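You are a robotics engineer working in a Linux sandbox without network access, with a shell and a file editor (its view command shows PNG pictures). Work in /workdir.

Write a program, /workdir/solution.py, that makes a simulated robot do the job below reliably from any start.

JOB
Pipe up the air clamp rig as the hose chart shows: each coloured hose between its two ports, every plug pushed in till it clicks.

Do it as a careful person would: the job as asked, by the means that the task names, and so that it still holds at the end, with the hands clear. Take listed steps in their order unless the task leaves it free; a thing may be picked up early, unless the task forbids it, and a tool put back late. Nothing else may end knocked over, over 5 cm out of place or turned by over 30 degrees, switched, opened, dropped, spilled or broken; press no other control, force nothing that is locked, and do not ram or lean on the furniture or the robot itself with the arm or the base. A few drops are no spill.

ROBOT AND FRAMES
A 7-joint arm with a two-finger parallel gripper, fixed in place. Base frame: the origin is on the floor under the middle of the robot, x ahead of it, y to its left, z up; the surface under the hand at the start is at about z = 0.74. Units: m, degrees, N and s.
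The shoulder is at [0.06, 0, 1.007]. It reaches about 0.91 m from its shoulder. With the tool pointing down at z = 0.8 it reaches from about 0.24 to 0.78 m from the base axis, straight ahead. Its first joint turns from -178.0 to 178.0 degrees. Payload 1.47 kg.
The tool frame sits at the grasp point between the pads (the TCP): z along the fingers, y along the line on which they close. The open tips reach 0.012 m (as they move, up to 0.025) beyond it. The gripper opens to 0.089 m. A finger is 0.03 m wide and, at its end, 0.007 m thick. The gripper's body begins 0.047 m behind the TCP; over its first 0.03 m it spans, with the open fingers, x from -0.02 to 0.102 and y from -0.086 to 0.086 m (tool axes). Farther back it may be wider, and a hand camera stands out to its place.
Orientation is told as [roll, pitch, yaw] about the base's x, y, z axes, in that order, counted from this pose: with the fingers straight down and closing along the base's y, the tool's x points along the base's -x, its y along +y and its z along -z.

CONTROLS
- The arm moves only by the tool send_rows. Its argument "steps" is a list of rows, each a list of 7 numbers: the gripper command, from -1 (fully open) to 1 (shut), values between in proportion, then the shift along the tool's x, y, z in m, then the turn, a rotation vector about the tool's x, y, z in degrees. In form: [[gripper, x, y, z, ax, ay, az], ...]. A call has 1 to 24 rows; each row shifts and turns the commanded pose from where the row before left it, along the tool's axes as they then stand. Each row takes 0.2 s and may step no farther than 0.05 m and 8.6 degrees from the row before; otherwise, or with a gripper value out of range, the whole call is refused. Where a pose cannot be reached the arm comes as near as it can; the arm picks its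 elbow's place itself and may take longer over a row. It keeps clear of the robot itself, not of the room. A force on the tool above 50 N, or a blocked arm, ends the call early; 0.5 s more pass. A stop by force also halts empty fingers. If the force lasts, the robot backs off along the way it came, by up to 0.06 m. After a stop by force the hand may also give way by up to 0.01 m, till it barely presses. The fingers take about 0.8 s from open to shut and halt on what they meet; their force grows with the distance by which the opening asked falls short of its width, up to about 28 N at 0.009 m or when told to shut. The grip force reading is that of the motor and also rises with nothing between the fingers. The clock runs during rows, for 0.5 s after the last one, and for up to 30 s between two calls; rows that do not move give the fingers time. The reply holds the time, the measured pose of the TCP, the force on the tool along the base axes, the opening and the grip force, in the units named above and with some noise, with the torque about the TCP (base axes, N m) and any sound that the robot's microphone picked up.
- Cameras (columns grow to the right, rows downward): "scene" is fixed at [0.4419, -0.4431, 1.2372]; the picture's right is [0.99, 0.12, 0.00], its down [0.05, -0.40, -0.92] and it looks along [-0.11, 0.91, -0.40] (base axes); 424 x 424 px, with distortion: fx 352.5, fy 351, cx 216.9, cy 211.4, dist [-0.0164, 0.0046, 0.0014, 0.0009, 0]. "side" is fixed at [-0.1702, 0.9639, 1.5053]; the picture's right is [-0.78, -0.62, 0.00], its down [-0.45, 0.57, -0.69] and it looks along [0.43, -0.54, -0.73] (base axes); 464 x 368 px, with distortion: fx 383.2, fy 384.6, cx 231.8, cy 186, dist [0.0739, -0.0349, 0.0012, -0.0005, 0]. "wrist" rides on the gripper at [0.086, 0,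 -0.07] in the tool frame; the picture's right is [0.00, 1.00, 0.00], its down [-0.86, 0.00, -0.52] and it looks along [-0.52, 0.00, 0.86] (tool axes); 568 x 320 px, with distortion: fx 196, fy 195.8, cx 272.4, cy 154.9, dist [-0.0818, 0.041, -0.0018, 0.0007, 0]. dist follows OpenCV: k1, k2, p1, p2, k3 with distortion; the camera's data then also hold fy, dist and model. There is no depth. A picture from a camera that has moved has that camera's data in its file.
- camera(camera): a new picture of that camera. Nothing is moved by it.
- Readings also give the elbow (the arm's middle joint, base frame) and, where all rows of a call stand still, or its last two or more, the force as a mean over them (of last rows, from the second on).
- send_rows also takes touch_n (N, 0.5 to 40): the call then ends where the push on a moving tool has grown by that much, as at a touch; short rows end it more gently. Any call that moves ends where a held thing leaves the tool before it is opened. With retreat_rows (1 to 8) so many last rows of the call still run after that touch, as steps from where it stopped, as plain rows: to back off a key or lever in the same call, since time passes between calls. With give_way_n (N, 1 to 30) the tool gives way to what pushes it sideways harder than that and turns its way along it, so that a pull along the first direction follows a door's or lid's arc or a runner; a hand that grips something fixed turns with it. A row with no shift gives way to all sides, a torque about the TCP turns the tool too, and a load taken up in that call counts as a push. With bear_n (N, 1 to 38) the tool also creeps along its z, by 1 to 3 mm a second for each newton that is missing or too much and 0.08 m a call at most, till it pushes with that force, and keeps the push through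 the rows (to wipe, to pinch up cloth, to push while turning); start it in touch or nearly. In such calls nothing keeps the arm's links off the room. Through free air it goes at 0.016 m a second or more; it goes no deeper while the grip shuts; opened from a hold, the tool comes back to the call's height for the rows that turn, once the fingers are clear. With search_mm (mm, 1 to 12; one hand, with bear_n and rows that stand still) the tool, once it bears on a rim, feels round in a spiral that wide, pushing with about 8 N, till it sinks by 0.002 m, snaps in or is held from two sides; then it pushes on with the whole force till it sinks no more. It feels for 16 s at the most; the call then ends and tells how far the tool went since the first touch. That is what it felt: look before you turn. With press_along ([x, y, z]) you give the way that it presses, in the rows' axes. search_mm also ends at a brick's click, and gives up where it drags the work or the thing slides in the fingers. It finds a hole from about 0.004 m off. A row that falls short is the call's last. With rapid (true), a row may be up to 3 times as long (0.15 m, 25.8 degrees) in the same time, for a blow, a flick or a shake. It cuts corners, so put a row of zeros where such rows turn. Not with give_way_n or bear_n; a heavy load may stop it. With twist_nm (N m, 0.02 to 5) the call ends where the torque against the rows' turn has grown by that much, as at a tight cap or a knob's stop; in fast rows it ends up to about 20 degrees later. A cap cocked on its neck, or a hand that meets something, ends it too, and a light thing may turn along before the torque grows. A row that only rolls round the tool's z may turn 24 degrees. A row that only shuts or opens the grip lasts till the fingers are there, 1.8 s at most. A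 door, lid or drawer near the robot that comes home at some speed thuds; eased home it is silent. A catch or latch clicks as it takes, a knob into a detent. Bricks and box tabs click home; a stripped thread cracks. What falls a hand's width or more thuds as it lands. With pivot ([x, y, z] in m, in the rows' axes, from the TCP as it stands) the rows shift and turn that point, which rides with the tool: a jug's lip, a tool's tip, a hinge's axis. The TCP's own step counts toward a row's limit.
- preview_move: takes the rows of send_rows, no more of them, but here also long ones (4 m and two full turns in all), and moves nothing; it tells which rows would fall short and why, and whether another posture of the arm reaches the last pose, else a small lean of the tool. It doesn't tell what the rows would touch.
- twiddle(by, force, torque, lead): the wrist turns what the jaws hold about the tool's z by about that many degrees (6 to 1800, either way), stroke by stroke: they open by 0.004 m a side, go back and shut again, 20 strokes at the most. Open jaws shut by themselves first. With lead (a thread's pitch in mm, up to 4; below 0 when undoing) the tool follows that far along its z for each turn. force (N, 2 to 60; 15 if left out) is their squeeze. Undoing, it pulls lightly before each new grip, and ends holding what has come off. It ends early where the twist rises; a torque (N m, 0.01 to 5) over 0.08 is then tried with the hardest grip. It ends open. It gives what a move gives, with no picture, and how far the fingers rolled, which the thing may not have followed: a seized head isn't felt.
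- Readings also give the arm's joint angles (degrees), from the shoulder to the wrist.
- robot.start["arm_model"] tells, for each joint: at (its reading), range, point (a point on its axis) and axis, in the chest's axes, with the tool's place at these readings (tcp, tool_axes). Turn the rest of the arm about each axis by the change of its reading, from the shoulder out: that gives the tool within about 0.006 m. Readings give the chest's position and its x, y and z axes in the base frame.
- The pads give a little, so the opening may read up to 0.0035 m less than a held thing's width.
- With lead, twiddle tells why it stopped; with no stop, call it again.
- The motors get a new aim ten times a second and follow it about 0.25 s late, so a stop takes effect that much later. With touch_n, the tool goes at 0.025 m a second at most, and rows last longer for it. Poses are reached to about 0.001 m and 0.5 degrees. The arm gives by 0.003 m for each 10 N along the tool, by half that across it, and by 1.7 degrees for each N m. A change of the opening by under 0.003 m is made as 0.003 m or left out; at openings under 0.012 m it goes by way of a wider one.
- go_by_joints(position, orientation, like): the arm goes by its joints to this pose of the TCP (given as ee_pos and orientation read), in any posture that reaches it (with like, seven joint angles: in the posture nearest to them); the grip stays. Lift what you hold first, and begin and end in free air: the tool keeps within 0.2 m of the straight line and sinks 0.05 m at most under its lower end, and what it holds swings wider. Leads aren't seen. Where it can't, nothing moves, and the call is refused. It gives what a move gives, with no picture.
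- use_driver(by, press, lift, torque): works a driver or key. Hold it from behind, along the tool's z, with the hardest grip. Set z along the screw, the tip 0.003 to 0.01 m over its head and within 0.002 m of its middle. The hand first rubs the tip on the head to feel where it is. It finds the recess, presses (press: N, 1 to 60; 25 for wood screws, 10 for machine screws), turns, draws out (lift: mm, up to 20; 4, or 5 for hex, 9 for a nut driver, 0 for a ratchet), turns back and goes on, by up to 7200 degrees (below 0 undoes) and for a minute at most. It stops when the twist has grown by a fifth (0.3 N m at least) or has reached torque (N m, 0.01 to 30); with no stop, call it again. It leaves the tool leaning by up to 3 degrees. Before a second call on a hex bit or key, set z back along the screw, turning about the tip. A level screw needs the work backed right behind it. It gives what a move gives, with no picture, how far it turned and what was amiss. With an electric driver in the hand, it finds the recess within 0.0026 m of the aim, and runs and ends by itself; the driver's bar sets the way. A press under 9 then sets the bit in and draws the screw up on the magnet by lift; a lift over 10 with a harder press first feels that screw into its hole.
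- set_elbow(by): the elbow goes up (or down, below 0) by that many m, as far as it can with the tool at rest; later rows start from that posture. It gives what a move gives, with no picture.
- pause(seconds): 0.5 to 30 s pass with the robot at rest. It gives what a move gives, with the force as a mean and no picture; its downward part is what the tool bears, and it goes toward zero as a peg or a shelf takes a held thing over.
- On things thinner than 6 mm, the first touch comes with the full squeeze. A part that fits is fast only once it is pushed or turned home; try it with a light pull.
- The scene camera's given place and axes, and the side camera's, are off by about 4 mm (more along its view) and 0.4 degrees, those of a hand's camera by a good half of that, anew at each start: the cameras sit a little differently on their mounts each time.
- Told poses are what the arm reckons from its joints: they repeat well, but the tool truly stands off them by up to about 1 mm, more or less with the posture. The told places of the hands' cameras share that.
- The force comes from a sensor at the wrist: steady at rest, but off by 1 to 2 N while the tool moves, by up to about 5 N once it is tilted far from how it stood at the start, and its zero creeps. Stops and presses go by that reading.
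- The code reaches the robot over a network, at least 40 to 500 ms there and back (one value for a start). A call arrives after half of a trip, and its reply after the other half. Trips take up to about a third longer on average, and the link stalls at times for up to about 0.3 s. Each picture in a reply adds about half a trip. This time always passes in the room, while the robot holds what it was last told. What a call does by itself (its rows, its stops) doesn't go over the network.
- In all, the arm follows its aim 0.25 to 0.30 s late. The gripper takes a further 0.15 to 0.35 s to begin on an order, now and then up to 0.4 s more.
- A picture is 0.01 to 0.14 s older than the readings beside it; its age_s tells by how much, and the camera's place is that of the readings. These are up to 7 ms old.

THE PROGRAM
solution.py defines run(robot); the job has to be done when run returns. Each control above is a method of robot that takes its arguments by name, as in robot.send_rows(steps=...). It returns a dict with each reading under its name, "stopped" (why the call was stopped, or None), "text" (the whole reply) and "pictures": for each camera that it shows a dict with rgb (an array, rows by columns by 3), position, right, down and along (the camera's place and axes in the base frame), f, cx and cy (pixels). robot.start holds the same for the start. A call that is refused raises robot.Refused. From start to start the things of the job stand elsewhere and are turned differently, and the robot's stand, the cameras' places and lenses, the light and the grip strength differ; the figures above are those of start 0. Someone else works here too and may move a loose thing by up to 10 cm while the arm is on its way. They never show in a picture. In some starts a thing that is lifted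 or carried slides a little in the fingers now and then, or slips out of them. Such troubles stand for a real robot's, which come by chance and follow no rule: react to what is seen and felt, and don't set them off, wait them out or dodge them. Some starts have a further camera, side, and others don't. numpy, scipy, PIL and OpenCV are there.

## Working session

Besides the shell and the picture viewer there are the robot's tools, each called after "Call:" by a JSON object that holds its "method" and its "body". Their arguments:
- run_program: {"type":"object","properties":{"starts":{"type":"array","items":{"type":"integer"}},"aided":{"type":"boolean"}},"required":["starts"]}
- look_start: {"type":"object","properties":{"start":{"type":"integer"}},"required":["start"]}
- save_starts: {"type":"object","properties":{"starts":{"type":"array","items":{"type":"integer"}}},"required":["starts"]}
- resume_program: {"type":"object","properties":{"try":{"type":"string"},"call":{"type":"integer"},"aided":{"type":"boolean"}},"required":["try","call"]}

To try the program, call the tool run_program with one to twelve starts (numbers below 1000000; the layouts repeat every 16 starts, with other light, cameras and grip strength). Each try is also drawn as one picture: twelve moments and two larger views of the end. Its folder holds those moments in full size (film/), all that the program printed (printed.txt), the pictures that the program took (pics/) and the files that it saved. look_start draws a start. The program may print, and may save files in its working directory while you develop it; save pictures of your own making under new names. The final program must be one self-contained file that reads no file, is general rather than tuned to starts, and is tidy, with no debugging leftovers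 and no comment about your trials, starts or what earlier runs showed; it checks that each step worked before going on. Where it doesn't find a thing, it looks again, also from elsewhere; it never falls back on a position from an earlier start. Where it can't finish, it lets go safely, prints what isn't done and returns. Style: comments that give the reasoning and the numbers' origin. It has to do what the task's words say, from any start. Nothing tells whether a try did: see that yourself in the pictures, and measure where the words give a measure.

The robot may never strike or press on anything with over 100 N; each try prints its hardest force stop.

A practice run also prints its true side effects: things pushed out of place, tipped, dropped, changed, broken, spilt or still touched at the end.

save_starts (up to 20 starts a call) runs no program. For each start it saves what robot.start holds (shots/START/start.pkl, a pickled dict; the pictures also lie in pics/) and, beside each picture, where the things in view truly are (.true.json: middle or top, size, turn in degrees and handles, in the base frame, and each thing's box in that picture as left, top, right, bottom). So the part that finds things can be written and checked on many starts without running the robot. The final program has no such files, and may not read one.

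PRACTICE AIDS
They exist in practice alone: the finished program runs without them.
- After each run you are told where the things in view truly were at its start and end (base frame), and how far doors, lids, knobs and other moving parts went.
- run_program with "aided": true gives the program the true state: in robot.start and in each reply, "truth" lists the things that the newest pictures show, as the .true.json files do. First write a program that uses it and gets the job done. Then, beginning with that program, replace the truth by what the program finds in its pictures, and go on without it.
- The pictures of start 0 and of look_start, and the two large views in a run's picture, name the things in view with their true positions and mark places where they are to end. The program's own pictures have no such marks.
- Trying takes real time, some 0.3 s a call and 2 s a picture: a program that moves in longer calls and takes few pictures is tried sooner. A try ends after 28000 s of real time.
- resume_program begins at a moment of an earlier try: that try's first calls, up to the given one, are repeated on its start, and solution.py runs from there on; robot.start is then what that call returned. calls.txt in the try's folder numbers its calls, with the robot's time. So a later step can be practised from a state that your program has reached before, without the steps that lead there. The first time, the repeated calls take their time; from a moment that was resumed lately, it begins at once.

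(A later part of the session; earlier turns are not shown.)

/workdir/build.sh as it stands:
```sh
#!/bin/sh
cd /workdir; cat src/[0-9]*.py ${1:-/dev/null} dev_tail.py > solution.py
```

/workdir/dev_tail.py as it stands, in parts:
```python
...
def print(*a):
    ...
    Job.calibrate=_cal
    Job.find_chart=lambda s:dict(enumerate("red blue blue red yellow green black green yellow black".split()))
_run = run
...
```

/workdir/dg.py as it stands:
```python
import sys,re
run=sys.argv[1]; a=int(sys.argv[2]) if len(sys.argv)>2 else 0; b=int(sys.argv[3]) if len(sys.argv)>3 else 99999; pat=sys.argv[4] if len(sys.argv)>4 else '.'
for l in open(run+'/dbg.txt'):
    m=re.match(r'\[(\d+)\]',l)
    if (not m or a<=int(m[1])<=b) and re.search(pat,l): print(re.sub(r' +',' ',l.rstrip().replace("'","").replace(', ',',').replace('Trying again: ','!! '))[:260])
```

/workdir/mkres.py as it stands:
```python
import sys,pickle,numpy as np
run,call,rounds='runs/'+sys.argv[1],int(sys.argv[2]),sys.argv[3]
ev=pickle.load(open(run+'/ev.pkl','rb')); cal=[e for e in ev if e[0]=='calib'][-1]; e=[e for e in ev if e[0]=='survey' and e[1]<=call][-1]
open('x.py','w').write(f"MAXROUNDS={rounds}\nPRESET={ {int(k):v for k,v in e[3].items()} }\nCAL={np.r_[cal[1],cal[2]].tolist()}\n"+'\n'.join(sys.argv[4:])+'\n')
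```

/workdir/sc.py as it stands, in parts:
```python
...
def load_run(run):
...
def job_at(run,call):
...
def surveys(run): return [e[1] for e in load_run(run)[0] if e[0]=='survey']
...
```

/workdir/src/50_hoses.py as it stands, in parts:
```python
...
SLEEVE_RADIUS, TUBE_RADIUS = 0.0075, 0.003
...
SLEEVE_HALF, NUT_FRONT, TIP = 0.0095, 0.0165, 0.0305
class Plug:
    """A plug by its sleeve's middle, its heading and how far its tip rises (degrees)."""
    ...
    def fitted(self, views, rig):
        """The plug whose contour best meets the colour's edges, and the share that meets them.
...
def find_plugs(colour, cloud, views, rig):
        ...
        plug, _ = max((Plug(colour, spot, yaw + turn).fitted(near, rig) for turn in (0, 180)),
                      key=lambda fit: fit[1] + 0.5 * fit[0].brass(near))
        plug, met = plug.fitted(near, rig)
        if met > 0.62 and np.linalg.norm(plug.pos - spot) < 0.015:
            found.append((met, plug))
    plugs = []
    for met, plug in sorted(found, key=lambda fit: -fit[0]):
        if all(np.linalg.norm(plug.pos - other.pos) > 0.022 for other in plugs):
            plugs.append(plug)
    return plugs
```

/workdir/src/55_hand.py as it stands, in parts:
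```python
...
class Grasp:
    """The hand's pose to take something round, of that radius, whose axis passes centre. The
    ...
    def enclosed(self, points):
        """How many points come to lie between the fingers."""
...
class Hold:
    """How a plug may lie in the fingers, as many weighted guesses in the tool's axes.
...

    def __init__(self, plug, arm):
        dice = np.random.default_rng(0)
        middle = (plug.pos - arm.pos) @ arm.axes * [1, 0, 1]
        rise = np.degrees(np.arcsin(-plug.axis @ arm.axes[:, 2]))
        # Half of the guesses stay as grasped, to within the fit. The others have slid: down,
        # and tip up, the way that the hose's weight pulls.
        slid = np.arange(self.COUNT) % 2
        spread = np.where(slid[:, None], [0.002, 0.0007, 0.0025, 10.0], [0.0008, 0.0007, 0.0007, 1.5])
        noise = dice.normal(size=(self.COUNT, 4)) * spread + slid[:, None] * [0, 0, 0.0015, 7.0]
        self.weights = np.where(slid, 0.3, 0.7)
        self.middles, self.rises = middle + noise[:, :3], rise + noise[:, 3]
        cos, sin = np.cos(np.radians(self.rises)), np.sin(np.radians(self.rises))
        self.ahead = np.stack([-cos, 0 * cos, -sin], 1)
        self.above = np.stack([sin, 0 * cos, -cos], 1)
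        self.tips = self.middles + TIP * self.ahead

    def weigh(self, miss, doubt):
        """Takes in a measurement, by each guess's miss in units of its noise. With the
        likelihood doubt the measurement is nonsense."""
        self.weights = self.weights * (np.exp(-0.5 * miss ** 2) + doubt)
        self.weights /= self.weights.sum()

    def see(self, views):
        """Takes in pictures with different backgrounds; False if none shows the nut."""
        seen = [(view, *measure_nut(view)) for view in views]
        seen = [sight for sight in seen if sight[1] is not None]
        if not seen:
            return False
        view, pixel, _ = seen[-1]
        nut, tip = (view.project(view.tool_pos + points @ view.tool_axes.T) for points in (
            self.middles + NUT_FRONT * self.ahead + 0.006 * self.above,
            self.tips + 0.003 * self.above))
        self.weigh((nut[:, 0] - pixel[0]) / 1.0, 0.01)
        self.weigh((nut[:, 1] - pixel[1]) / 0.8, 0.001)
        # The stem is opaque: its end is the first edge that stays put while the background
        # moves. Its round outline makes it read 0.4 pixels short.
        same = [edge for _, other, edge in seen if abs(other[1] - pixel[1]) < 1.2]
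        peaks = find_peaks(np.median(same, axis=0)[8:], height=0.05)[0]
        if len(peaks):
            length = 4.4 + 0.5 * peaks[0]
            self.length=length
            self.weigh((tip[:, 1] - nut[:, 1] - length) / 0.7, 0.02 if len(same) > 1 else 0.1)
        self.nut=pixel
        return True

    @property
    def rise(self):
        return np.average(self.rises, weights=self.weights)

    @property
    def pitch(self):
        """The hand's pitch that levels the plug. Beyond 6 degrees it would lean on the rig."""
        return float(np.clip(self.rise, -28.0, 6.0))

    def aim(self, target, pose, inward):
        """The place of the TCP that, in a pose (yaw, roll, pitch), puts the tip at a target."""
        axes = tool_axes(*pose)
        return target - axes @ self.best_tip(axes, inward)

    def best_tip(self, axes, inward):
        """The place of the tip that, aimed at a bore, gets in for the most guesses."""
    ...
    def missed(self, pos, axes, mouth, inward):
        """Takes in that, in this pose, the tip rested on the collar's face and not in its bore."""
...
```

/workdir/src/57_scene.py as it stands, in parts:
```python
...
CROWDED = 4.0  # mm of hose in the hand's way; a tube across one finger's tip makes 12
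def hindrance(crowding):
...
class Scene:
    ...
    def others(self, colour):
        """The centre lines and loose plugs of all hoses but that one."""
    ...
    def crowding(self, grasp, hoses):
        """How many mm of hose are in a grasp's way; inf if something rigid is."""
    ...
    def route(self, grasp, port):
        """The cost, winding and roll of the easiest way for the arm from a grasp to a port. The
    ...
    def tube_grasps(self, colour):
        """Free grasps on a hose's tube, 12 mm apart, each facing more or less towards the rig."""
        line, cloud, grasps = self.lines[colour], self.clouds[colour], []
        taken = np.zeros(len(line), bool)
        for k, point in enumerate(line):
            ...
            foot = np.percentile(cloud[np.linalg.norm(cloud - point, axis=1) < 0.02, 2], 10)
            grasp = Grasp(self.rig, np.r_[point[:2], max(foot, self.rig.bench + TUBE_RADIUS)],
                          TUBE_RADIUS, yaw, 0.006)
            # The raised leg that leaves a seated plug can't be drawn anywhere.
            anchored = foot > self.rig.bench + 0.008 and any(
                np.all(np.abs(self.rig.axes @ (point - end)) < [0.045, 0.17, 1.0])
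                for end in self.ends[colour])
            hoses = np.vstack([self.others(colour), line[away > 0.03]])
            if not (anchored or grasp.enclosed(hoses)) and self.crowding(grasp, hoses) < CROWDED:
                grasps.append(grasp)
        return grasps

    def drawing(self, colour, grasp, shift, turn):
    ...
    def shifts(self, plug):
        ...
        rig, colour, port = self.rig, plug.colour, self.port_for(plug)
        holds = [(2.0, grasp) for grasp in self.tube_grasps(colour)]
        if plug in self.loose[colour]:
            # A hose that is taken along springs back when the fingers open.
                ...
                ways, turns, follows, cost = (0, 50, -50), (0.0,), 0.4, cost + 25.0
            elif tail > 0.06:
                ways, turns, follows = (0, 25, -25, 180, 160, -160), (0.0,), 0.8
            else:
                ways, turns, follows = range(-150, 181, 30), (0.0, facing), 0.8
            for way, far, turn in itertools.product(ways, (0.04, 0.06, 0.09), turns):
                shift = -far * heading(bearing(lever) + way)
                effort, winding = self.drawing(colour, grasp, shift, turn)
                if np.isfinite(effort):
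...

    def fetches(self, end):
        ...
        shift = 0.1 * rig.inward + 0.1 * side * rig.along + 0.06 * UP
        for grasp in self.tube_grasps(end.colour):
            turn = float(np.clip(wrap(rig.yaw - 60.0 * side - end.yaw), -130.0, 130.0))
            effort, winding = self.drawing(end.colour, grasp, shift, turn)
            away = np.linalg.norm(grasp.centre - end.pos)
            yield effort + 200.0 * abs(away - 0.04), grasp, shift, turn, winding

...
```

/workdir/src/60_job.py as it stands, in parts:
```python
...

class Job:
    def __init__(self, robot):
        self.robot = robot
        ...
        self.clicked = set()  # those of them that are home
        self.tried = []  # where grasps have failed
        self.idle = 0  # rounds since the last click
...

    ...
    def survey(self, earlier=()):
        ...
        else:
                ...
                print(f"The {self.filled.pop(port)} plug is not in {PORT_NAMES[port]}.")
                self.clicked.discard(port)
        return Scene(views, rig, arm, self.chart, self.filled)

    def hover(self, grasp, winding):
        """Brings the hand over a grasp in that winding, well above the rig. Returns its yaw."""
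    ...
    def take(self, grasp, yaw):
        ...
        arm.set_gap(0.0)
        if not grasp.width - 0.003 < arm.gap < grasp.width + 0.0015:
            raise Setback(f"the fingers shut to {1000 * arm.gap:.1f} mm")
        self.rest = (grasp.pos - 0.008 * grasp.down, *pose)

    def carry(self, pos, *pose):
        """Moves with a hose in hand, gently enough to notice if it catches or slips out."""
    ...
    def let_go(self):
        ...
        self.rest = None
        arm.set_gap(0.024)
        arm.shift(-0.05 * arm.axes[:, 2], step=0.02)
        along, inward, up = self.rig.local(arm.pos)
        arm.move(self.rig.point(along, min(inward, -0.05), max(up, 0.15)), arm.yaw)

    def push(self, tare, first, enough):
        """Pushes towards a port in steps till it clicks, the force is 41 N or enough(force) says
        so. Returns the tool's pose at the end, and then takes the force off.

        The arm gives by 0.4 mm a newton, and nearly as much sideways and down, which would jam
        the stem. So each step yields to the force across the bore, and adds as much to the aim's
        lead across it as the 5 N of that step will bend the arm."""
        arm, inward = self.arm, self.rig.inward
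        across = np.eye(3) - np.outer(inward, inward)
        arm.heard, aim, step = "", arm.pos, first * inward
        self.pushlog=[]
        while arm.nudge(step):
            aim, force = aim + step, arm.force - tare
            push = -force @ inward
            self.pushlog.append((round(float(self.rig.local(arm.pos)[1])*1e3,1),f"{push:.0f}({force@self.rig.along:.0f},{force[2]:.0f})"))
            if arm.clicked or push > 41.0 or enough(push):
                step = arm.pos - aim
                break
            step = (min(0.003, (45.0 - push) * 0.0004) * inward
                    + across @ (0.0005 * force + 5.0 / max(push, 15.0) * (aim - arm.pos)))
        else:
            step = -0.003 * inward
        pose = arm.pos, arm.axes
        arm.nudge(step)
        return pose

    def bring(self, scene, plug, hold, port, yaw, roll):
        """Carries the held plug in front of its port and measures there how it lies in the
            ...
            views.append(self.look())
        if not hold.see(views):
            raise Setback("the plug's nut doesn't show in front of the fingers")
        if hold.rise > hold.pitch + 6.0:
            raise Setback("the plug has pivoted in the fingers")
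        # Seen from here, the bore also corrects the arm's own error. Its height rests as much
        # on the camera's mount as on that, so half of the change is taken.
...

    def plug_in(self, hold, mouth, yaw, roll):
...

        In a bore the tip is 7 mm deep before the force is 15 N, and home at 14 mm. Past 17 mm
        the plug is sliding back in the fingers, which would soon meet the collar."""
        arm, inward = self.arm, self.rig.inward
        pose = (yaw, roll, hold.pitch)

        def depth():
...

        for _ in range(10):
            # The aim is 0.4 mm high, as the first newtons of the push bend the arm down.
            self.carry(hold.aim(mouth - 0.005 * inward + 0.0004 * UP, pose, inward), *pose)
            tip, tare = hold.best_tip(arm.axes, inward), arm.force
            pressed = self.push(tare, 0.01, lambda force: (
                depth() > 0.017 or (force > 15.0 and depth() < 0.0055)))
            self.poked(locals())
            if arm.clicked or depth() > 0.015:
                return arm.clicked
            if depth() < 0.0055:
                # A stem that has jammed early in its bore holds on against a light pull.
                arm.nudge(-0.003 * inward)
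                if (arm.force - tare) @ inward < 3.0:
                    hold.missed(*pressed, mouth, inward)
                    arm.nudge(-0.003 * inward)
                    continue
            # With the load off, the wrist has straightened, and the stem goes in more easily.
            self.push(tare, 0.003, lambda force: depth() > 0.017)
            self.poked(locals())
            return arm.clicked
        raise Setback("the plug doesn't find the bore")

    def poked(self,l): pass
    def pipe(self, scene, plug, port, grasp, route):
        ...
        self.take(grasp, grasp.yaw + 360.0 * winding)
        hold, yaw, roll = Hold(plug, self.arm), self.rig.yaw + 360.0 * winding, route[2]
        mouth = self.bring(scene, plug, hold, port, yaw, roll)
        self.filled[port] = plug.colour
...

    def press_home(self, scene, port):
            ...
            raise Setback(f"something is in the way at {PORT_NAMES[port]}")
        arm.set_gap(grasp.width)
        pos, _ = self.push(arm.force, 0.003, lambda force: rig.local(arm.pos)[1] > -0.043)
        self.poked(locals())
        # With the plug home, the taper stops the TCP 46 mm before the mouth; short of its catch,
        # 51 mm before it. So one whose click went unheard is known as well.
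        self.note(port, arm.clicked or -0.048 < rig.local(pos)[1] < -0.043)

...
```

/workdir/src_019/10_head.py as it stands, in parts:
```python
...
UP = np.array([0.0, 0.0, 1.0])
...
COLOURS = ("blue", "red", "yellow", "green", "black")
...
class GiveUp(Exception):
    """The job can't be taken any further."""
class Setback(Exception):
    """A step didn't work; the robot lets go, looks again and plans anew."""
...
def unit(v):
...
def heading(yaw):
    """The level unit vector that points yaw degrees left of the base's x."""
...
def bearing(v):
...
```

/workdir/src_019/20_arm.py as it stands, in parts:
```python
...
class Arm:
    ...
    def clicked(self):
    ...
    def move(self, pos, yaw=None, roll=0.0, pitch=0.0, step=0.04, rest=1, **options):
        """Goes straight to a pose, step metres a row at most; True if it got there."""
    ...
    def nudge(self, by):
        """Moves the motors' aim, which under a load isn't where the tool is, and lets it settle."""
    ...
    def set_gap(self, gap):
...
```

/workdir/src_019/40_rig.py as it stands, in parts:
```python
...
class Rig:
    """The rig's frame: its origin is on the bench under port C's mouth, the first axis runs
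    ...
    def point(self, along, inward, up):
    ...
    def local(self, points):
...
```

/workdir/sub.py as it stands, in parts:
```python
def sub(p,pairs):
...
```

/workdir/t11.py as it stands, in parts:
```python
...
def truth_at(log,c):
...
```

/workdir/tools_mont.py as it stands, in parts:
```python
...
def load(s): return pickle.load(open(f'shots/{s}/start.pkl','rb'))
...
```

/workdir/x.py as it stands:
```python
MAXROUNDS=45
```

View /workdir/v/a.png

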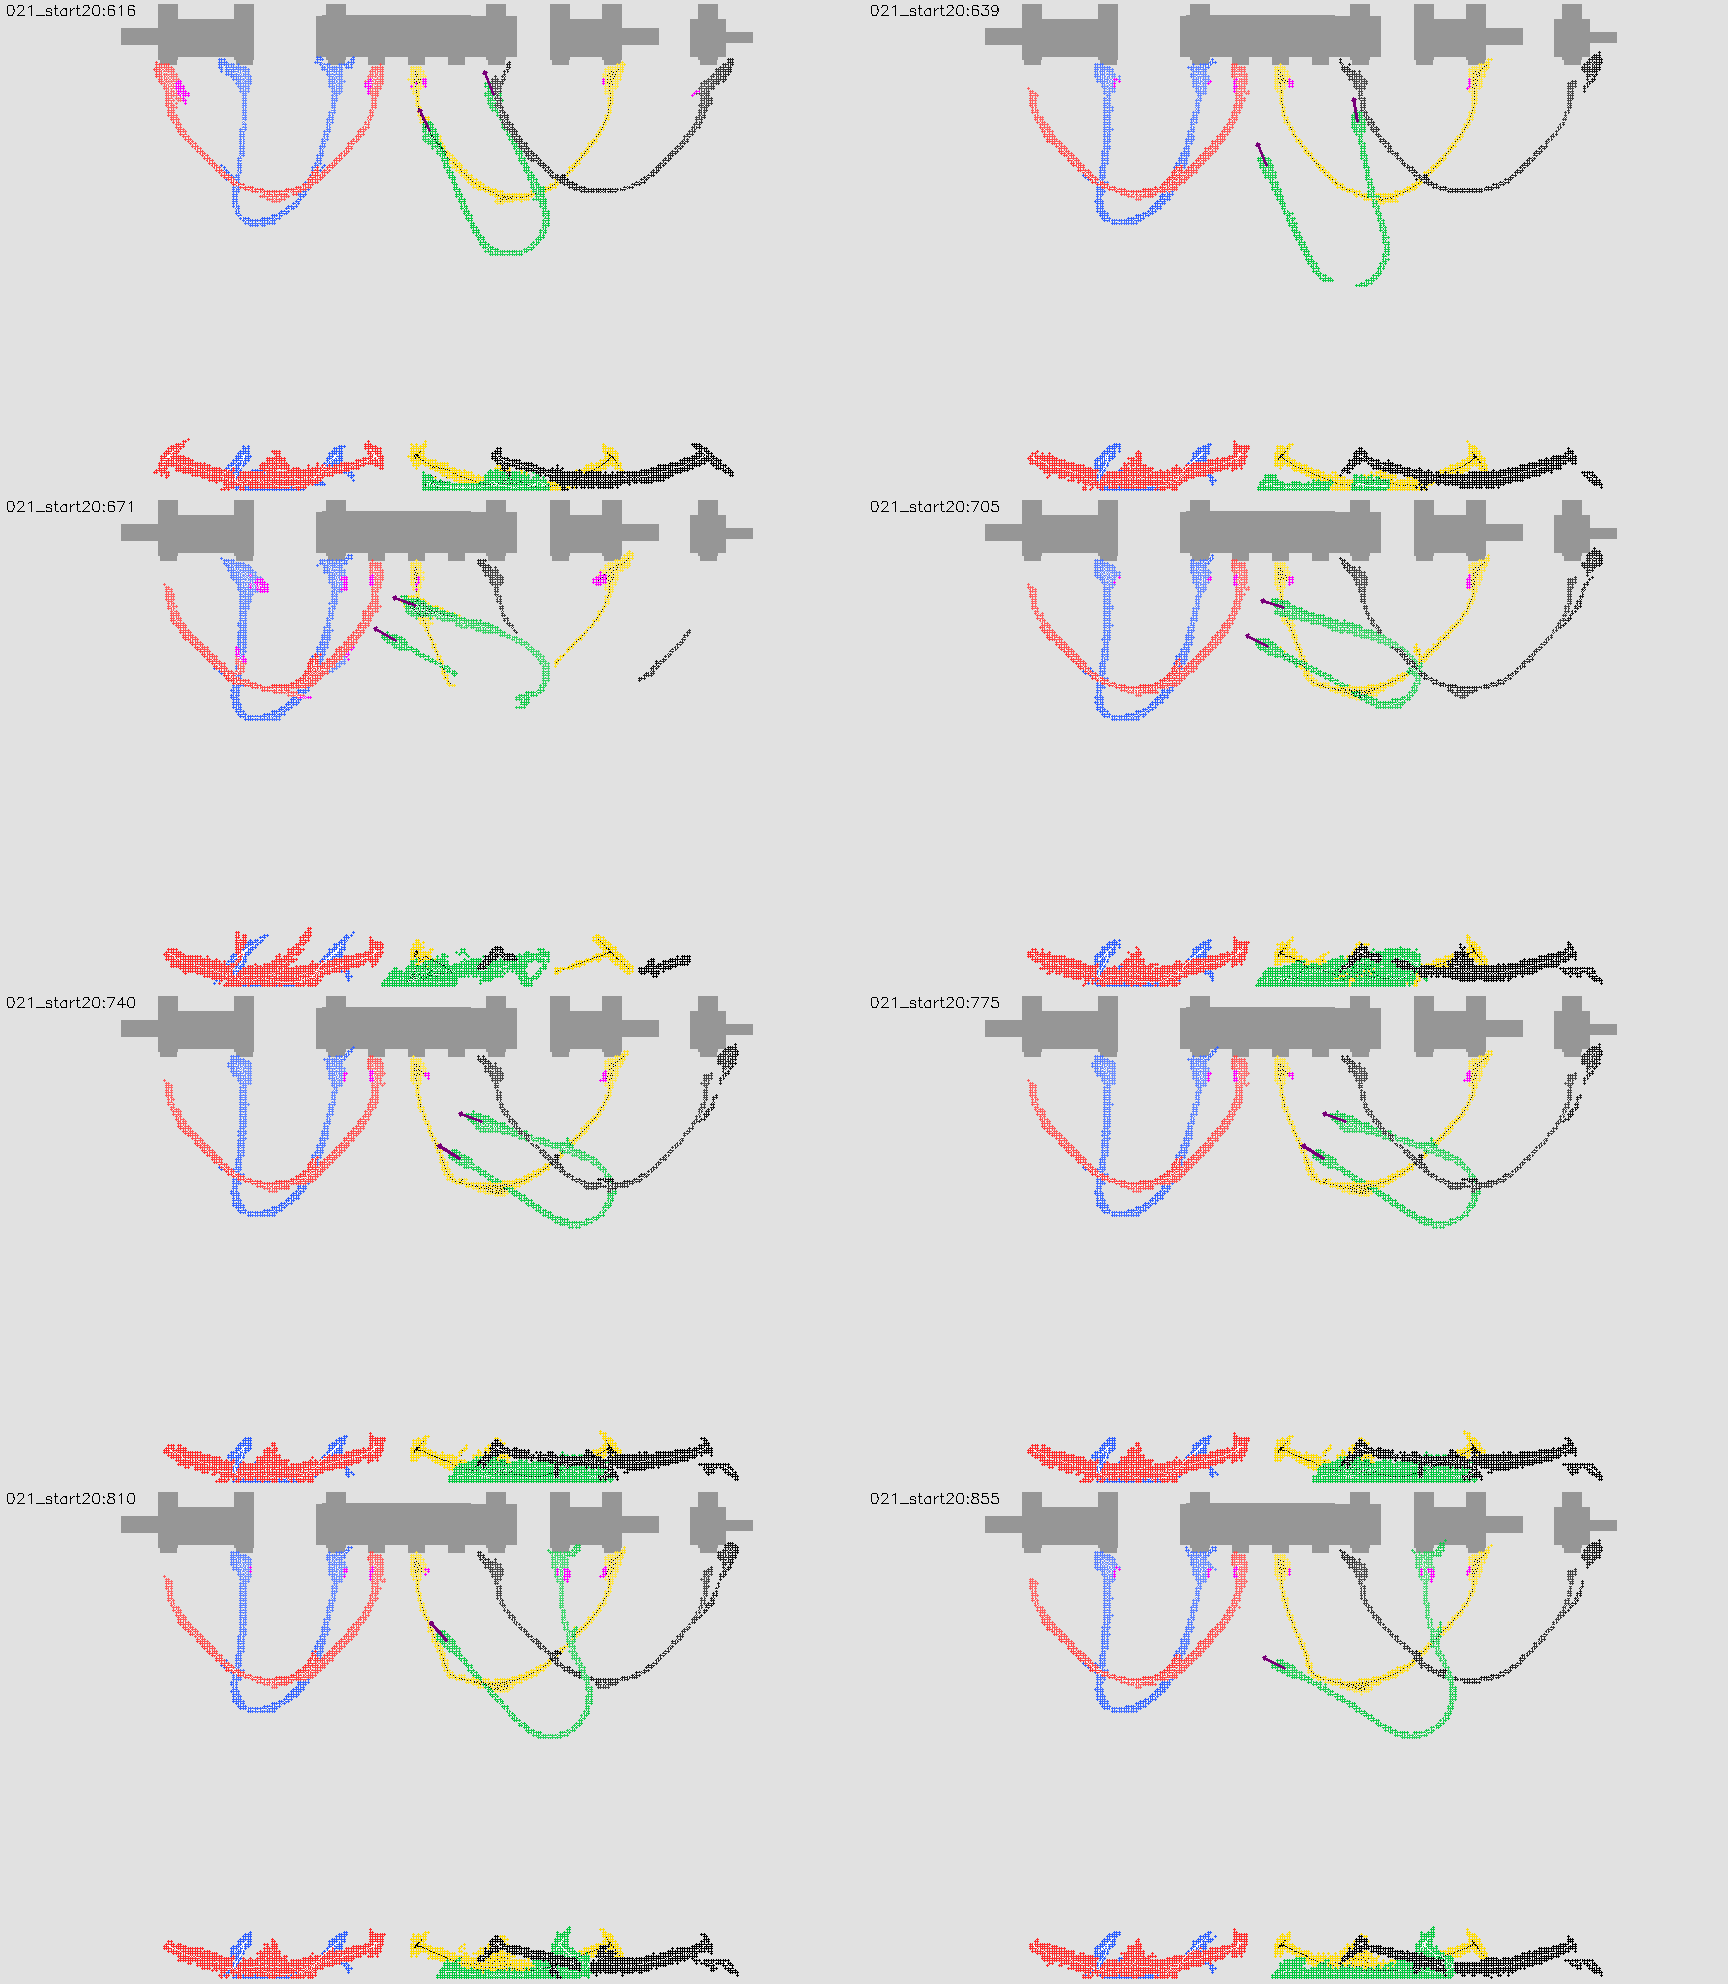

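```bash
cd /workdir; cp -r src src_021; python - <<'E'
from sub import sub
sub('src/60_job.py',[
('''        arm.set_gap(0.024)
        arm.shift(-0.05 * arm.axes[:, 2], step=0.02)
        along, inward, up = self.rig.local(arm.pos)
        arm.move(self.rig.point(along, min(inward, -0.05), max(up, 0.15)), arm.yaw)
''','''        arm.set_gap(0.024)
        self.withdraw()

    def withdraw(self):
        """Lifts the open hand out from among the hoses.

        A finished hose is stiff in its own plane. If it presses on a finger, friction takes it
        up with the hand, and as it swings up it draws tight and kinks. So the hand gives way to
        any drag, which lets the hose fall, before it goes on."""
        rig, arm = self.rig, self.arm
        for _ in range(10):
            before, (along, inward, up) = arm.force, rig.local(arm.pos)
            # Under 0.11 m, a sideways move could brush a seated plug with the tips.
            if up < 0.11:
                arm.shift((up - 0.115) / -arm.axes[2, 2] * arm.axes[:, 2], touch_n=3)
            elif arm.move(rig.point(along, min(inward, -0.05), max(up, 0.15)), touch_n=3):
                return
            drag = arm.force - before
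            if arm.reply["stopped"] and np.linalg.norm(drag) > 1.5:
                arm.shift(0.02 * unit(drag), touch_n=6)
        if arm.reply["stopped"]:
            raise GiveUp("a hose holds on to the hand")
'''),
('''        if not grasp.width - 0.003 < arm.gap < grasp.width + 0.0015:
            raise Setback(f"the fingers shut to {1000 * arm.gap:.1f} mm")
''','''        if arm.gap < grasp.width - 0.003:
            raise Setback(f"the fingers shut to {1000 * arm.gap:.1f} mm")
'''),
('''        hold, yaw, roll = Hold(plug, self.arm), self.rig.yaw + 360.0 * winding, route[2]
''','''        if self.arm.gap > grasp.width + 0.0015:
            raise Setback("the fingers hold more than the plug")
        hold = Hold(plug, self.arm, np.linalg.norm(grasp.entry - grasp.pos))
        yaw, roll = self.rig.yaw + 360.0 * winding, route[2]
'''),
('''        if not hold.see(views):
            raise Setback("the plug's nut doesn't show in front of the fingers")
        if hold.rise > hold.pitch + 6.0:
            raise Setback("the plug has pivoted in the fingers")
''','''        if not hold.see(views):
            raise Setback("the plug's nut doesn't show where it should")
'''),
('''        for _ in range(10):
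            # The aim is 0.4 mm high, as the first newtons of the push bend the arm down.
            self.carry(hold.aim(mouth - 0.005 * inward + 0.0004 * UP, pose, inward), *pose)
            tip, tare = hold.best_tip(arm.axes, inward), arm.force
            pressed = self.push(tare, 0.01, lambda force: (
                depth() > 0.017 or (force > 15.0 and depth() < 0.0055)))
            self.poked(locals())
            if arm.clicked or depth() > 0.015:
                return arm.clicked
            if depth() < 0.0055:
                # A stem that has jammed early in its bore holds on against a light pull.
                arm.nudge(-0.003 * inward)
                if (arm.force - tare) @ inward < 3.0:
                    hold.missed(*pressed, mouth, inward)
                    arm.nudge(-0.003 * inward)
                    continue
            # With the load off, the wrist has straightened, and the stem goes in more easily.
            self.push(tare, 0.003, lambda force: depth() > 0.017)
            self.poked(locals())
            return arm.clicked
''','''        def stuck(force, travel):
            return force > 15.0 and (depth() < 0.0055 or travel < 0.001)

        for _ in range(10):
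            if not hold.fit:
                raise Setback("the plug has shifted in the fingers")
            # The aim is 0.4 mm high, as the first newtons of the push bend the arm down.
            self.carry(hold.aim(mouth - 0.005 * inward + 0.0004 * UP, pose, inward), *pose)
            tip, tare = hold.best_tip(arm.axes, inward), arm.force
            end = self.push(tare, 0.01, lambda *felt: depth() > 0.017 or stuck(*felt))
            self.poked(locals())
            if not arm.clicked and end.force < 2.5:
                raise Setback("the plug doesn't reach the port")
            if arm.clicked or depth() > 0.015:
                return arm.clicked
            if stuck(end.force, end.travel):
                # A stem that has jammed early in its bore holds on against a light pull.
                arm.nudge(-0.003 * inward)
                if (arm.force - tare) @ inward < 3.0:
                    hold.missed(end.pos, end.axes, mouth, inward)
                    arm.nudge(-0.003 * inward)
                    continue
            # With the load off, the wrist has straightened, and the stem goes in more easily.
            self.push(tare, 0.003, lambda *felt: depth() > 0.017)
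            self.poked(locals())
            return arm.clicked
'''),
('''        In a bore the tip is 7 mm deep before the force is 15 N, and home at 14 mm. Past 17 mm
        the plug is sliding back in the fingers, which would soon meet the collar."""
''','''        The collar's face stops the tip dead. In a bore it is 7 mm deep before the force is 15 N,
        and home at 14 mm. Past 17 mm the plug is sliding back in the fingers, which would soon
        meet the collar."""
'''),
('''        """Pushes towards a port in steps till it clicks, the force is 41 N or enough(force) says
        so. Returns the tool's pose at the end, and then takes the force off.
''','''        """Pushes towards a port in steps till it clicks, the force is 41 N or enough(force,
        travel since the first touch) says so. Then it takes the force off, and tells how it ended.
'''),
('''        arm.heard, aim, step = "", arm.pos, first * inward
        self.pushlog=[]
        while arm.nudge(step):
            aim, force = aim + step, arm.force - tare
            push = -force @ inward
''','''        arm.heard, aim, step, touches = "", arm.pos, first * inward, []
        self.pushlog=[]
        while True:
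            went = arm.nudge(step)
            aim, force = aim + step, arm.force - tare
            push = -force @ inward
            touches += [arm.pos @ inward] * int(push > 2.5)
            end = Push(arm.pos, arm.axes, push, np.ptp(touches or [0.0]))
'''),
('''            if arm.clicked or push > 41.0 or enough(push):
                step = arm.pos - aim
                break
''','''            if not went or arm.clicked or push > 41.0 or enough(push, end.travel):
                arm.nudge(arm.pos - aim if went else -0.003 * inward)
                return end
'''),
('''        else:
            step = -0.003 * inward
        pose = arm.pos, arm.axes
        arm.nudge(step)
        return pose
''',''),
('''        pos, _ = self.push(arm.force, 0.003, lambda force: rig.local(arm.pos)[1] > -0.043)
''','''        end = self.push(arm.force, 0.003, lambda *felt: rig.local(arm.pos)[1] > -0.043)
'''),
('-0.048 < rig.local(pos)[1] < -0.043','-0.048 < rig.local(end.pos)[1] < -0.043'),
('''class Job:
''','''Push = collections.namedtuple("Push", "pos axes force travel")


class Job:
'''),
])
sub('src/55_hand.py',[
('def __init__(self, plug, arm):','def __init__(self, plug, arm, brushed):'),
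('''        self.weights = np.where(slid, 0.3, 0.7)
''','''        # Where the fingers brushed a hose back, it may have taken the plug with it.
        noise[:, 0] += dice.uniform(-brushed, brushed, self.COUNT).clip(0.0)
        self.weights = np.where(slid, 0.3, 0.7)
'''),
('''        likelihood doubt the measurement is nonsense."""
        self.weights = self.weights * (np.exp(-0.5 * miss ** 2) + doubt)
        self.weights /= self.weights.sum()
''','''        likelihood doubt the measurement is nonsense; True if the guesses explain it better."""
        likely = np.exp(-0.5 * miss ** 2)
        explained = np.average(likely, weights=self.weights) > doubt
        self.weights = self.weights * (likely + doubt)
        self.weights /= self.weights.sum()
        return explained
'''),
('''different backgrounds; False if none shows the nut."""''','''different backgrounds; False if none shows the nut where any
        guess has it."""'''),
('''        self.weigh((nut[:, 1] - pixel[1]) / 0.8, 0.001)
''','''        if not self.weigh((nut[:, 1] - pixel[1]) / 0.8, 0.001):
            return False
'''),
('''    def aim(self, target, pose, inward):''','''    @property
    def fit(self):
        """Whether the plug can still be levelled, and go home before the pads meet the collar."""
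        return self.rise < self.pitch + 6.0 and np.average(self.middles[:, 0], None, self.weights) < 0

    def aim(self, target, pose, inward):'''),
])
sub('src/57_scene.py',[
('''        """Free grasps on a hose's tube, 12 mm apart, each facing more or less towards the rig."""
''','''        """Grasps on a hose's tube, 12 mm apart, each facing more or less towards the rig and
        with the cost of what it has to push aside or take along."""
'''),
('''            grasp = Grasp(self.rig, np.r_[point[:2], max(foot, self.rig.bench + TUBE_RADIUS)],
                          TUBE_RADIUS, yaw, 0.006)
            # The raised leg that leaves a seated plug can't be drawn anywhere.
''','''            centre = np.r_[point[:2], max(foot, self.rig.bench + TUBE_RADIUS)]
            # The raised leg that leaves a seated plug springs back from wherever it is drawn.
'''),
('''            hoses = np.vstack([self.others(colour), line[away > 0.03]])
            if not (anchored or grasp.enclosed(hoses)) and self.crowding(grasp, hoses) < CROWDED:
                grasps.append(grasp)
        return grasps
''','''            hoses, ways = np.vstack([self.others(colour), line[away > 0.03]]), []
            for slack in (0.006, 0.003, 0.01, 0.014):
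                grasp = Grasp(self.rig, centre, TUBE_RADIUS, yaw, slack)
                ways.append((500.0 * abs(slack - 0.006) + hindrance(self.crowding(grasp, hoses))
                             + 20.0 * (grasp.enclosed(hoses) > 0) + 30.0 * anchored, grasp))
            grasps.append(min(ways, key=lambda way: way[0]))
        return [(cost, grasp) for cost, grasp in grasps if np.isfinite(cost)]

    def leeway(self, grasp, way):
        """How far the hand can go along a heading. A finished hose is stiff in its own plane: it
        gives by 20 mm, which is as far as the fingers stand out from their middle."""
        arches = np.vstack([self.lines[name] for name in COLOURS if not self.free[name]]
                           + [grasp.centre + heading(way)])
        ahead, aside = ((arches - grasp.centre) @ heading(way + turn) for turn in (0.0, 90.0))
        return max(ahead[(np.abs(aside) < 0.008) & (ahead > -0.008)].min(), 0.02)
'''),
('''        holds = [(2.0, grasp) for grasp in self.tube_grasps(colour)]
''','''        holds = [(2.0 + cost, grasp) for cost, grasp in self.tube_grasps(colour)]
'''),
('''            elif tail > 0.06:
                ways, turns, follows = (0, 25, -25, 180, 160, -160), (0.0,), 0.8
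            else:
                ways, turns, follows = range(-150, 181, 30), (0.0, facing), 0.8
            for way, far, turn in itertools.product(ways, (0.04, 0.06, 0.09), turns):
                shift = -far * heading(bearing(lever) + way)
''','''            elif grasp.width < 0.01 and grasp.enclosed(self.others(colour)):
                # Two tubes that are pinched together can only be bent aside.
                ways, turns, follows = (90, -90), (0.0,), 1.0
            elif tail > 0.1:
                ways, turns, follows = (0, 25, -25, 180, 160, -160), (0.0,), 0.8
            else:
                ways, turns, follows = range(-150, 181, 30), (0.0, facing * (tail < 0.06)), 0.8
            moves = {(way, min(far, self.leeway(grasp, bearing(-lever) + way)), turn)
                     for way in ways for far in (0.04, 0.06, 0.09) for turn in turns}
            for way, far, turn in sorted(moves):
                shift = far * heading(bearing(-lever) + way)
'''),
('''        for grasp in self.tube_grasps(end.colour):
''','''        for cost, grasp in self.tube_grasps(end.colour):
'''),
('yield effort + 200.0 * abs(away - 0.04)','yield cost + effort + 200.0 * abs(away - 0.04)'),
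])
E
./build.sh x.py; time python t27.py 021_start26:503,560,584 021_start20:605,639,671,703,789,822 021_start22:443 021_start17:720
cat > t30.py <<'E'
import sys,numpy as np,solution as S,sc,collections
res=[]
for run in sys.argv[1:]:
    for call in sc.surveys('runs/'+run)[2::3]:
        job,scene=sc.job_at('runs/'+run,call); rig=job.rig
        for port,c in job.filled.items():
            home=rig.ports[port]-S.NUT_FRONT*rig.inward
            near=sorted(scene.views,key=lambda v:np.linalg.norm(v.pos-home))[:5]
            out=[]
            for off in (0,0.006):
                p,met=S.Plug(c,home-off*rig.inward,rig.yaw).fitted(near,rig); out+=[*(rig.axes@(p.pos-home)*1e3),met]
            res.append((run,call,port,c,out))
    sc.load_run.cache_clear()
import pickle; pickle.dump(res,open('seated.pkl','wb'))
for port in range(10):
    a=np.array([r[4] for r in res if r[2]==port])
    print(port,len(a),'n0',np.percentile(a[:,1],[0,10,50,90,100]).round(1),'met',np.percentile(a[:,3],[0,10,50]).round(2),'n6',np.percentile(a[:,5],[0,10,50,90,100]).round(1),'met',np.percentile(a[:,7],[0,10,50]).round(2))
E
time python t30.py 021_start17 021_start27 021_start31 021_start26
```

```text
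start26 503 48302195 0 pipe black [173,-74,9] y37 r-4>6
start26 560 483021956 69 draw [228,-92,9] [19,-7] t0 | 73 draw [201,-123,3] [18,-9] t0 | 74 draw [207,-110,3] [18,-10] t0
start26 584 483021956 76 draw [229,-63,3] [17,-10] t0 | 76 draw [223,-74,3] [17,-10] t0 | 77 draw [217,-85,3] [17,-10] t0
start20 605 96843120 44 draw [61,-181,3] [-38,-47] t0 | 44 draw [160,-178,6] [-1,-40] t0 | 45 draw [162,-200,3] [29,-27] t0
start20 639 96843120 33 draw [106,-118,5] [-56,20] t0 | 34 draw [108,-131,3] [38,-14] t0 | 35 draw [126,-195,3] [-8,-39] t0
start20 671 96843120 31 draw [82,-84,15] [-19,-57] t0 | 31 draw [70,-81,18] [85,-29] t0 | 39 draw [143,-111,30] [63,-65] t0
start20 703 96843120 37 draw [73,-84,18] [76,-27] t0 | 40 draw [89,-87,21] [-30,-27] t0 | 41 draw [136,-182,3] [86,-28] t0
start20 789 968431207 26 draw [120,-204,3] [55,-24] t0 | 27 draw [41,-114,7] [38,-13] t-45 | 28 draw [131,-215,3] [-35,19] t0
start20 822 968431207 23 draw [133,-196,3] [-37,-15] t0 | 24 draw [148,-206,3] [24,32] t0 | 27 draw [121,-187,3] [-37,-15] t0
start22 443 496083 28 draw [67,-191,3] [-8,-39] t0 | 28 draw [82,-112,3] [-30,27] t21 | 28 draw [65,-203,3] [-8,-39] t0
start17 720 759603284 28 draw [-267,-91,7] [83,-36] t-13 | 31 draw [-179,-192,3] [26,-30] t0 | 32 draw [-180,-200,3] [-51,31] t0
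0 13 n0 [-3.5 -1.3  0.2  0.4  0.6] met [0.76 0.8  0.85] n6 [-3.5 -1.3  0.   0.4  0.6] met [0.76 0.8  0.85]
1 2 n0 [-0.4 -0.3 -0.3 -0.3 -0.3] met [0.9  0.9  0.91] n6 [-0.4 -0.3 -0.3 -0.3 -0.3] met [0.9  0.9  0.91]
2 7 n0 [-0.4 -0.3 -0.   0.1  0.3] met [0.89 0.9  0.92] n6 [-0.3 -0.3 -0.   0.1  0.3] met [0.89 0.9  0.92]
3 11 n0 [-0.4 -0.3 -0.1  0.1  0.2] met [0.9  0.92 0.95] n6 [-0.4 -0.3 -0.1  0.   0.2] met [0.9  0.92 0.95]
4 10 n0 [-1.8 -1.6 -1.1 -0.7 -0.3] met [0.58 0.61 0.79] n6 [-1.8 -1.6 -1.1 -0.7 -0.4] met [0.58 0.61 0.79]
5 13 n0 [-0.8 -0.5 -0.4 -0.   0. ] met [0.93 0.94 0.95] n6 [-0.8 -0.5 -0.4 -0.   0. ] met [0.93 0.94 0.95]
6 10 n0 [-0.   0.   0.4  1.   1.1] met [0.85 0.88 0.94] n6 [-1.1 -0.3  0.5  1.   1. ] met [0.82 0.88 0.94]
7 13 n0 [-4.1 -0.1  0.1  0.3  0.3] met [0.86 0.88 0.9 ] n6 [-4.1 -0.1  0.1  0.3  0.3] met [0.86 0.88 0.9 ]
8 11 n0 [-1.7 -1.1 -1.  -0.8 -0.5] met [0.65 0.69 0.83] n6 [-1.7 -1.2 -1.  -0.8 -0.5] met [0.65 0.69 0.83]
9 11 n0 [-0.7 -0.6 -0.2  0.5  0.5] met [0.95 0.95 0.98] n6 [-0.7 -0.6 -0.2  0.5  0.5] met [0.95 0.97 0.98]
real	1m48.895s
user	1m51.027s
sys	0m6.885s

real	2m15.517s
user	2m11.289s
sys	0m7.672s
```

```bash
cd /workdir; cat > t31.py <<'E'
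import pickle,numpy as np,solution as S,sys,glob
from t11 import truth_at
res=pickle.load(open('seated.pkl','rb'))
for r in res:
    if r[4][1]<-1.9: print(r[:4],np.round(r[4][:4],1))
for run in sorted(glob.glob('runs/019*')+glob.glob('runs/021*')):
    log=pickle.load(open(run+'/log.pkl','rb')); ev=pickle.load(open(run+'/ev.pkl','rb')); rig=S.Rig(0.4495,0.5053,0.74,45.0) if 0 else S.Rig(*ev[0][1])
    out={}
    for e in ev:
        if e[0]!='survey': continue
        T=[t for c in range(e[1]-18,e[1]+1) for t in (truth_at(log,c) if 'truth' in log[c][2] else [])]
        for port,c in e[3].items():
            home=rig.ports[port]-S.NUT_FRONT*rig.inward
            d=[rig.axes@(t[1]-home)*1e3 for t in T if t[0]==c and np.linalg.norm(t[1]-home)<0.02]
            if d: out.setdefault(port,[]).append((e[1],round(d[-1][1],1)))
    print(run[5:],'range',np.round([min(v[-1][1] for v in out.values()),max(v[-1][1] for v in out.values())],1),{p:[x for x in v if x[1]<-1.5] for p,v in out.items() if any(x[1]<-1.5 for x in v)})
E
python t31.py | sed 's/np.float64//g'
```

```text
('021_start17', 344, 0, 'red') [-0.2 -3.5 -1.7  0.8]
('021_start27', 183, 7, 'green') [-0.  -4.1 -0.2  0.9]
019_start19 range [-0.6  0.2] {}
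019_start21 range [-1.2 -0.2] {}
019_start23 range [-0.7  0. ] {6: [(569, (-5.8)), (598, (-6.5)), (660, (-6.5)), (716, (-6.5)), (778, (-6.5)), (835, (-6.5)), (888, (-6.5))]}
019_start24 range [-0.9 -0.1] {5: [(287, (-4.4))]}
019_start28 range [-0.2  0.5] {}
019_start29 range [-0.9  0.3] {}
021_start17 range [-1.5  0.2] {0: [(344, (-3.6))]}
021_start20 range [-1.7 -0.2] {4: [(671, (-1.7)), (703, (-1.7)), (735, (-1.7)), (789, (-1.7)), (822, (-1.7)), (854, (-1.7)), (912, (-1.7))]}
021_start22 range [-1.5 -0. ] {}
021_start26 range [-1.4  0. ] {}
021_start27 range [-1.   0.1] {7: [(183, (-4.5))]}
021_start31 range [-0.8  0.1] {}
```

```bash
cd /workdir; python - <<'E'
from sub import sub
sub('src/60_job.py',[
('''                self.clicked.discard(port)
        return Scene''','''                self.clicked.discard(port)
            elif self.presses[port] < 2 and sticks_out(self.filled[port], views, rig, port):
                self.clicked.discard(port)
        return Scene'''),
('''        self.tried = []  # where''','''        self.presses = collections.Counter()  # port: how often its plug was pressed once more
        self.tried = []  # where'''),
('''        arm.set_gap(grasp.width)
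        end =''','''        arm.set_gap(grasp.width)
        self.presses[port] += 1
        end ='''),
])
sub('src/50_hoses.py',[
('''            plugs.append(plug)
    return plugs
''','''            plugs.append(plug)
    return plugs


def sticks_out(colour, views, rig, port):
    """Whether the plug in a port shows short of home. The fit is good to 1.8 mm, and the catch
    begins 3.5 mm before home."""
    home = Plug(colour, rig.ports[port] - NUT_FRONT * rig.inward, rig.yaw)
    near = sorted(views, key=lambda view: np.linalg.norm(view.pos - home.pos))[:5]
    plug, met = home.fitted(near, rig)
    return met > 0.55 and (home.pos - plug.pos) @ rig.inward > 0.0026
''')])
sub('dev_tail.py',[('''Job.find_chart=lambda s:dict(''','''Job.find_chart=lambda s:('FIRST' in globals() and FIRST(s)) or dict(''')])
E
python mkres.py 021_start22 450 1 "def FIRST(s): s.let_go()"; ./build.sh x.py
```

```text
(no output)
```

Call:
{"method": "resume_program", "body": {"try": "021_start22", "call": 450, "aided": true}}

```text
start 22: the program ran to its end; ended at 729 s after 86 calls; force stops 0; side effects: none; picture: runs/022_start22/film.png
truly, at the start (base frame, m): blue air hose middle [0.097, 0.667, 0.744]; blue hose plug middle [0.165, 0.774, 0.747], turned -54.0 degrees; blue hose plug middle [0.22, 0.7, 0.747], turned -54.0 degrees; red air hose middle [0.237, 0.338, 0.744]; red hose plug middle [0.282, 0.455, 0.747], turned -42.0 degrees; red hose plug middle [0.351, 0.396, 0.748], turned -43.0 degrees; yellow air hose middle [0.374, 0.364, 0.744]; yellow hose plug middle [0.355, 0.49, 0.747], turned -13.0 degrees; yellow hose plug middle [0.445, 0.469, 0.747], turned -13.0 degrees; green air hose middle [0.409, 0.284, 0.746]; green hose plug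 middle [0.479, 0.384, 0.748], turned -56.0 degrees; green hose plug middle [0.529, 0.325, 0.747], turned -51.0 degrees; black air hose middle [0.494, 0.066, 0.744]; black hose plug middle [0.493, 0.192, 0.747], turned -21.0 degrees; black hose plug middle [0.579, 0.16, 0.747], turned -21.0 degrees
truly, at the end (base frame, m): blue air hose middle [0.097, 0.667, 0.744]; blue hose plug middle [0.165, 0.774, 0.747], turned -54.0 degrees; blue hose plug middle [0.22, 0.7, 0.747], turned -54.0 degrees; red air hose middle [0.245, 0.556, 0.768]; red hose plug middle [0.224, 0.718, 0.785], turned -44.0 degrees; red hose plug middle [0.407, 0.535, 0.785], turned -45.0 degrees; yellow air hose middle [0.455, 0.339, 0.771]; yellow hose plug middle [0.443, 0.499, 0.785], turned -43.0 degrees; yellow hose plug middle [0.615, 0.326, 0.785], turned -47.0 degrees; green air hose middle [0.405, 0.341, 0.755]; green hose plug middle [0.478, 0.464, 0.785], turned -45.0 degrees; green hose plug middle [0.534, 0.327, 0.747], turned -70.0 degrees; black air hose middle [0.537, 0.265, 0.767]; black hose plug middle [0.513, 0.428, 0.785], turned -44.0 degrees; black hose plug middle [0.7, 0.241, 0.785], turned -46.0 degrees; hose chart middle [0.651, 0.596, 0.873], turned -53.0 degrees
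clicks 1 pokes 1 real 153
```

```bash
cd /workdir; python lg.py runs/022_start22 1 10; python dg.py runs/022_start22; python mkres.py 021_start20 646 0 "def FIRST(s): s.let_go()"; ./build.sh x.py
```

```text
1 send_r 1 {} t 621.6 [  73.7 -149.1   31.5] [ -0.1   0.3 -13. ] F [0.2 1.8 0.2] gap 0.0232 0.0 J [45, 21, 1, 125, -1, 34, -166]  
2 send_r 4 {'touch_n': 3} t 624.6 [  73.5 -148.    84.3] [  0.    0.1 -13.1] F [ 0.4  2.9 -1.1] gap 0.0237 0.1 J [44, 15, 2, 124, -1, 41, -165] stopped in row 3: the force on the tool changed by 
3 send_r 2 {'touch_n': 6} t 626.2 [  74.7 -136.7   68.4] [ -0.1   0.3 -13. ] F [ 0.2 -0.1 -0.1] gap 0.0239 0.1 J [44, 18, 2, 122, -1, 40, -165]  
4 send_r 3 {'touch_n': 3} t 628.9 [  74.7 -135.7  114.8] [ -0.1   0.2 -13.1] F [-0.4  2.4 -1.5] gap 0.0244 0.7 J [43, 14, 3, 120, -1, 47, -165]  
5 send_r 2 {'touch_n': 3} t 630.4 [  74.4 -134.6  128. ] [  0.   -0.3 -13.2] F [-0.6  3.6 -2.8] gap 0.0244 0.0 J [43, 12, 3, 119, -1, 48, -165] stopped in row 1: the force on the tool changed by 
6 send_r 2 {'touch_n': 6} t 632.0 [  73.1 -123.2  113.7] [  0.    0.  -13.1] F [-0.1 -0.3 -0.3] gap 0.0244 0.0 J [43, 16, 3, 117, -1, 47, -165]  
7 send_r 2 {'touch_n': 3} t 634.2 [  73.1 -123.3  150. ] [  0.    0.  -13.1] F [-0.4 -0.1 -0.1] gap 0.0244 0.0 J [42, 12, 4, 115, -1, 53, -165]  
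8 send_r 1 {} t 635.0 [  73.1 -123.3  149.8] [  0.    0.  -13.1] F [-0.4 -0.2  0. ] gap 0.0244 0.0 J [42, 12, 4, 115, -1, 53, -165]  
9 send_r 3 {} t 636.2 [ 69.3 -49.9 149.5] [ 0.   0.1 -6.7] F [-0.1 -0.  -0.4] gap 0.0244 0.1 J [42, 26, 5, 96, -3, 59, -170]  
[30] SURVEY t=656 mem=661 cpu=7 blue [-300,-32,7] y-10 r1 | blue [-391,-18,7] y-9 r0 | green [179,-83,7] y-10 r-0 | green [83,-88,7] y-10 r0 MISSING []
[30] options [(blue,2,144.2),(green,7,31.3),(green,5,5.2)] best 5.2
[30] PIPE green [83,-88,7] y-10 r0 -> VALVE D [0.2,0.0,0.0]
[39] close green [82,-88,8] y-10 r0 moved [-0.4 -0.7 0.9] ERR [-0.1 0.1 -0.3] -1 0
[39] take [82,-93,26] y-10 ro0 p-0 gap27 bite6.3 in0
[43] taken gap 0.0147 [ 0.3 0.1 -0. ] j5 -32.1
[51] hold True [-4.1 0.5 18.6] rise 0.6 len 9.9 TRUE [-4.1 0.1 17.8] 0
[51] bore [-0.3 0. -0. ]
[62] poke tip [-34.6 0.5 18.2] pitch 0.6 2.9@5(1,2) 4.2@8(0,2) 6.9@8(0,1) 8.3@13(1,2) 8.7@17(1,2) 8.9@22(0,2) 9.5@26(-1,-0) 10.0@32(-0,1) 14.6@30(-0,-3) snap
[62] >> The green hose has clicked into VALVE D.
[86] SURVEY t=729 mem=792 cpu=13 blue [-390,-19,8] y-10 r1 | blue [-300,-32,8] y-10 r1 | green [183,-72,7] y-25 r0 MISSING []
```

Call:
{"method": "resume_program", "body": {"try": "021_start20", "call": 646, "aided": true}}

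```text
start 20: the program ran to its end; ended at 973 s after 30 calls; force stops 0; side effects: none; picture: runs/023_start20/film.png
truly, at the start (base frame, m): blue air hose middle [0.252, 0.534, 0.744]; blue hose plug middle [0.23, 0.659, 0.747], turned -11.0 degrees; blue hose plug middle [0.32, 0.641, 0.747], turned -11.0 degrees; red air hose middle [0.183, 0.384, 0.744]; red hose plug middle [0.222, 0.504, 0.748], turned -39.0 degrees; red hose plug middle [0.294, 0.447, 0.747], turned -39.0 degrees; yellow air hose middle [0.394, 0.283, 0.744]; yellow hose plug middle [0.441, 0.402, 0.747], turned -42.0 degrees; yellow hose plug middle [0.508, 0.339, 0.747], turned -43.0 degrees; green air hose middle [0.37, 0.32, 0.746]; green hose plug middle [0.406, 0.441, 0.747], turned -38.0 degrees; green hose plug middle [0.479, 0.386, 0.747], turned -39.0 degrees; black air hose middle [0.569, 0.121, 0.744]; black hose plug middle [0.546, 0.245, 0.747], turned -11.0 degrees; black hose plug middle [0.636, 0.229, 0.747], turned -11.0 degrees
truly, at the end (base frame, m): blue air hose middle [0.239, 0.541, 0.765]; blue hose plug middle [0.29, 0.651, 0.785], turned -45.0 degrees; blue hose plug middle [0.371, 0.57, 0.785], turned -46.0 degrees; red air hose middle [0.245, 0.555, 0.769]; red hose plug middle [0.223, 0.718, 0.785], turned -44.0 degrees; red hose plug middle [0.407, 0.535, 0.785], turned -46.0 degrees; yellow air hose middle [0.454, 0.343, 0.763]; yellow hose plug middle [0.442, 0.499, 0.785], turned -45.0 degrees; yellow hose plug middle [0.615, 0.326, 0.785], turned -47.0 degrees; green air hose middle [0.357, 0.341, 0.747]; green hose plug middle [0.356, 0.464, 0.747], turned -19.0 degrees; green hose plug middle [0.411, 0.448, 0.748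], turned -6.0 degrees; black air hose middle [0.537, 0.265, 0.769]; black hose plug middle [0.514, 0.428, 0.785], turned -44.0 degrees; black hose plug middle [0.7, 0.241, 0.785], turned -47.0 degrees; hose chart middle [0.565, 0.673, 0.873], turned -48.0 degrees
clicks 0 pokes 0 real 48
```

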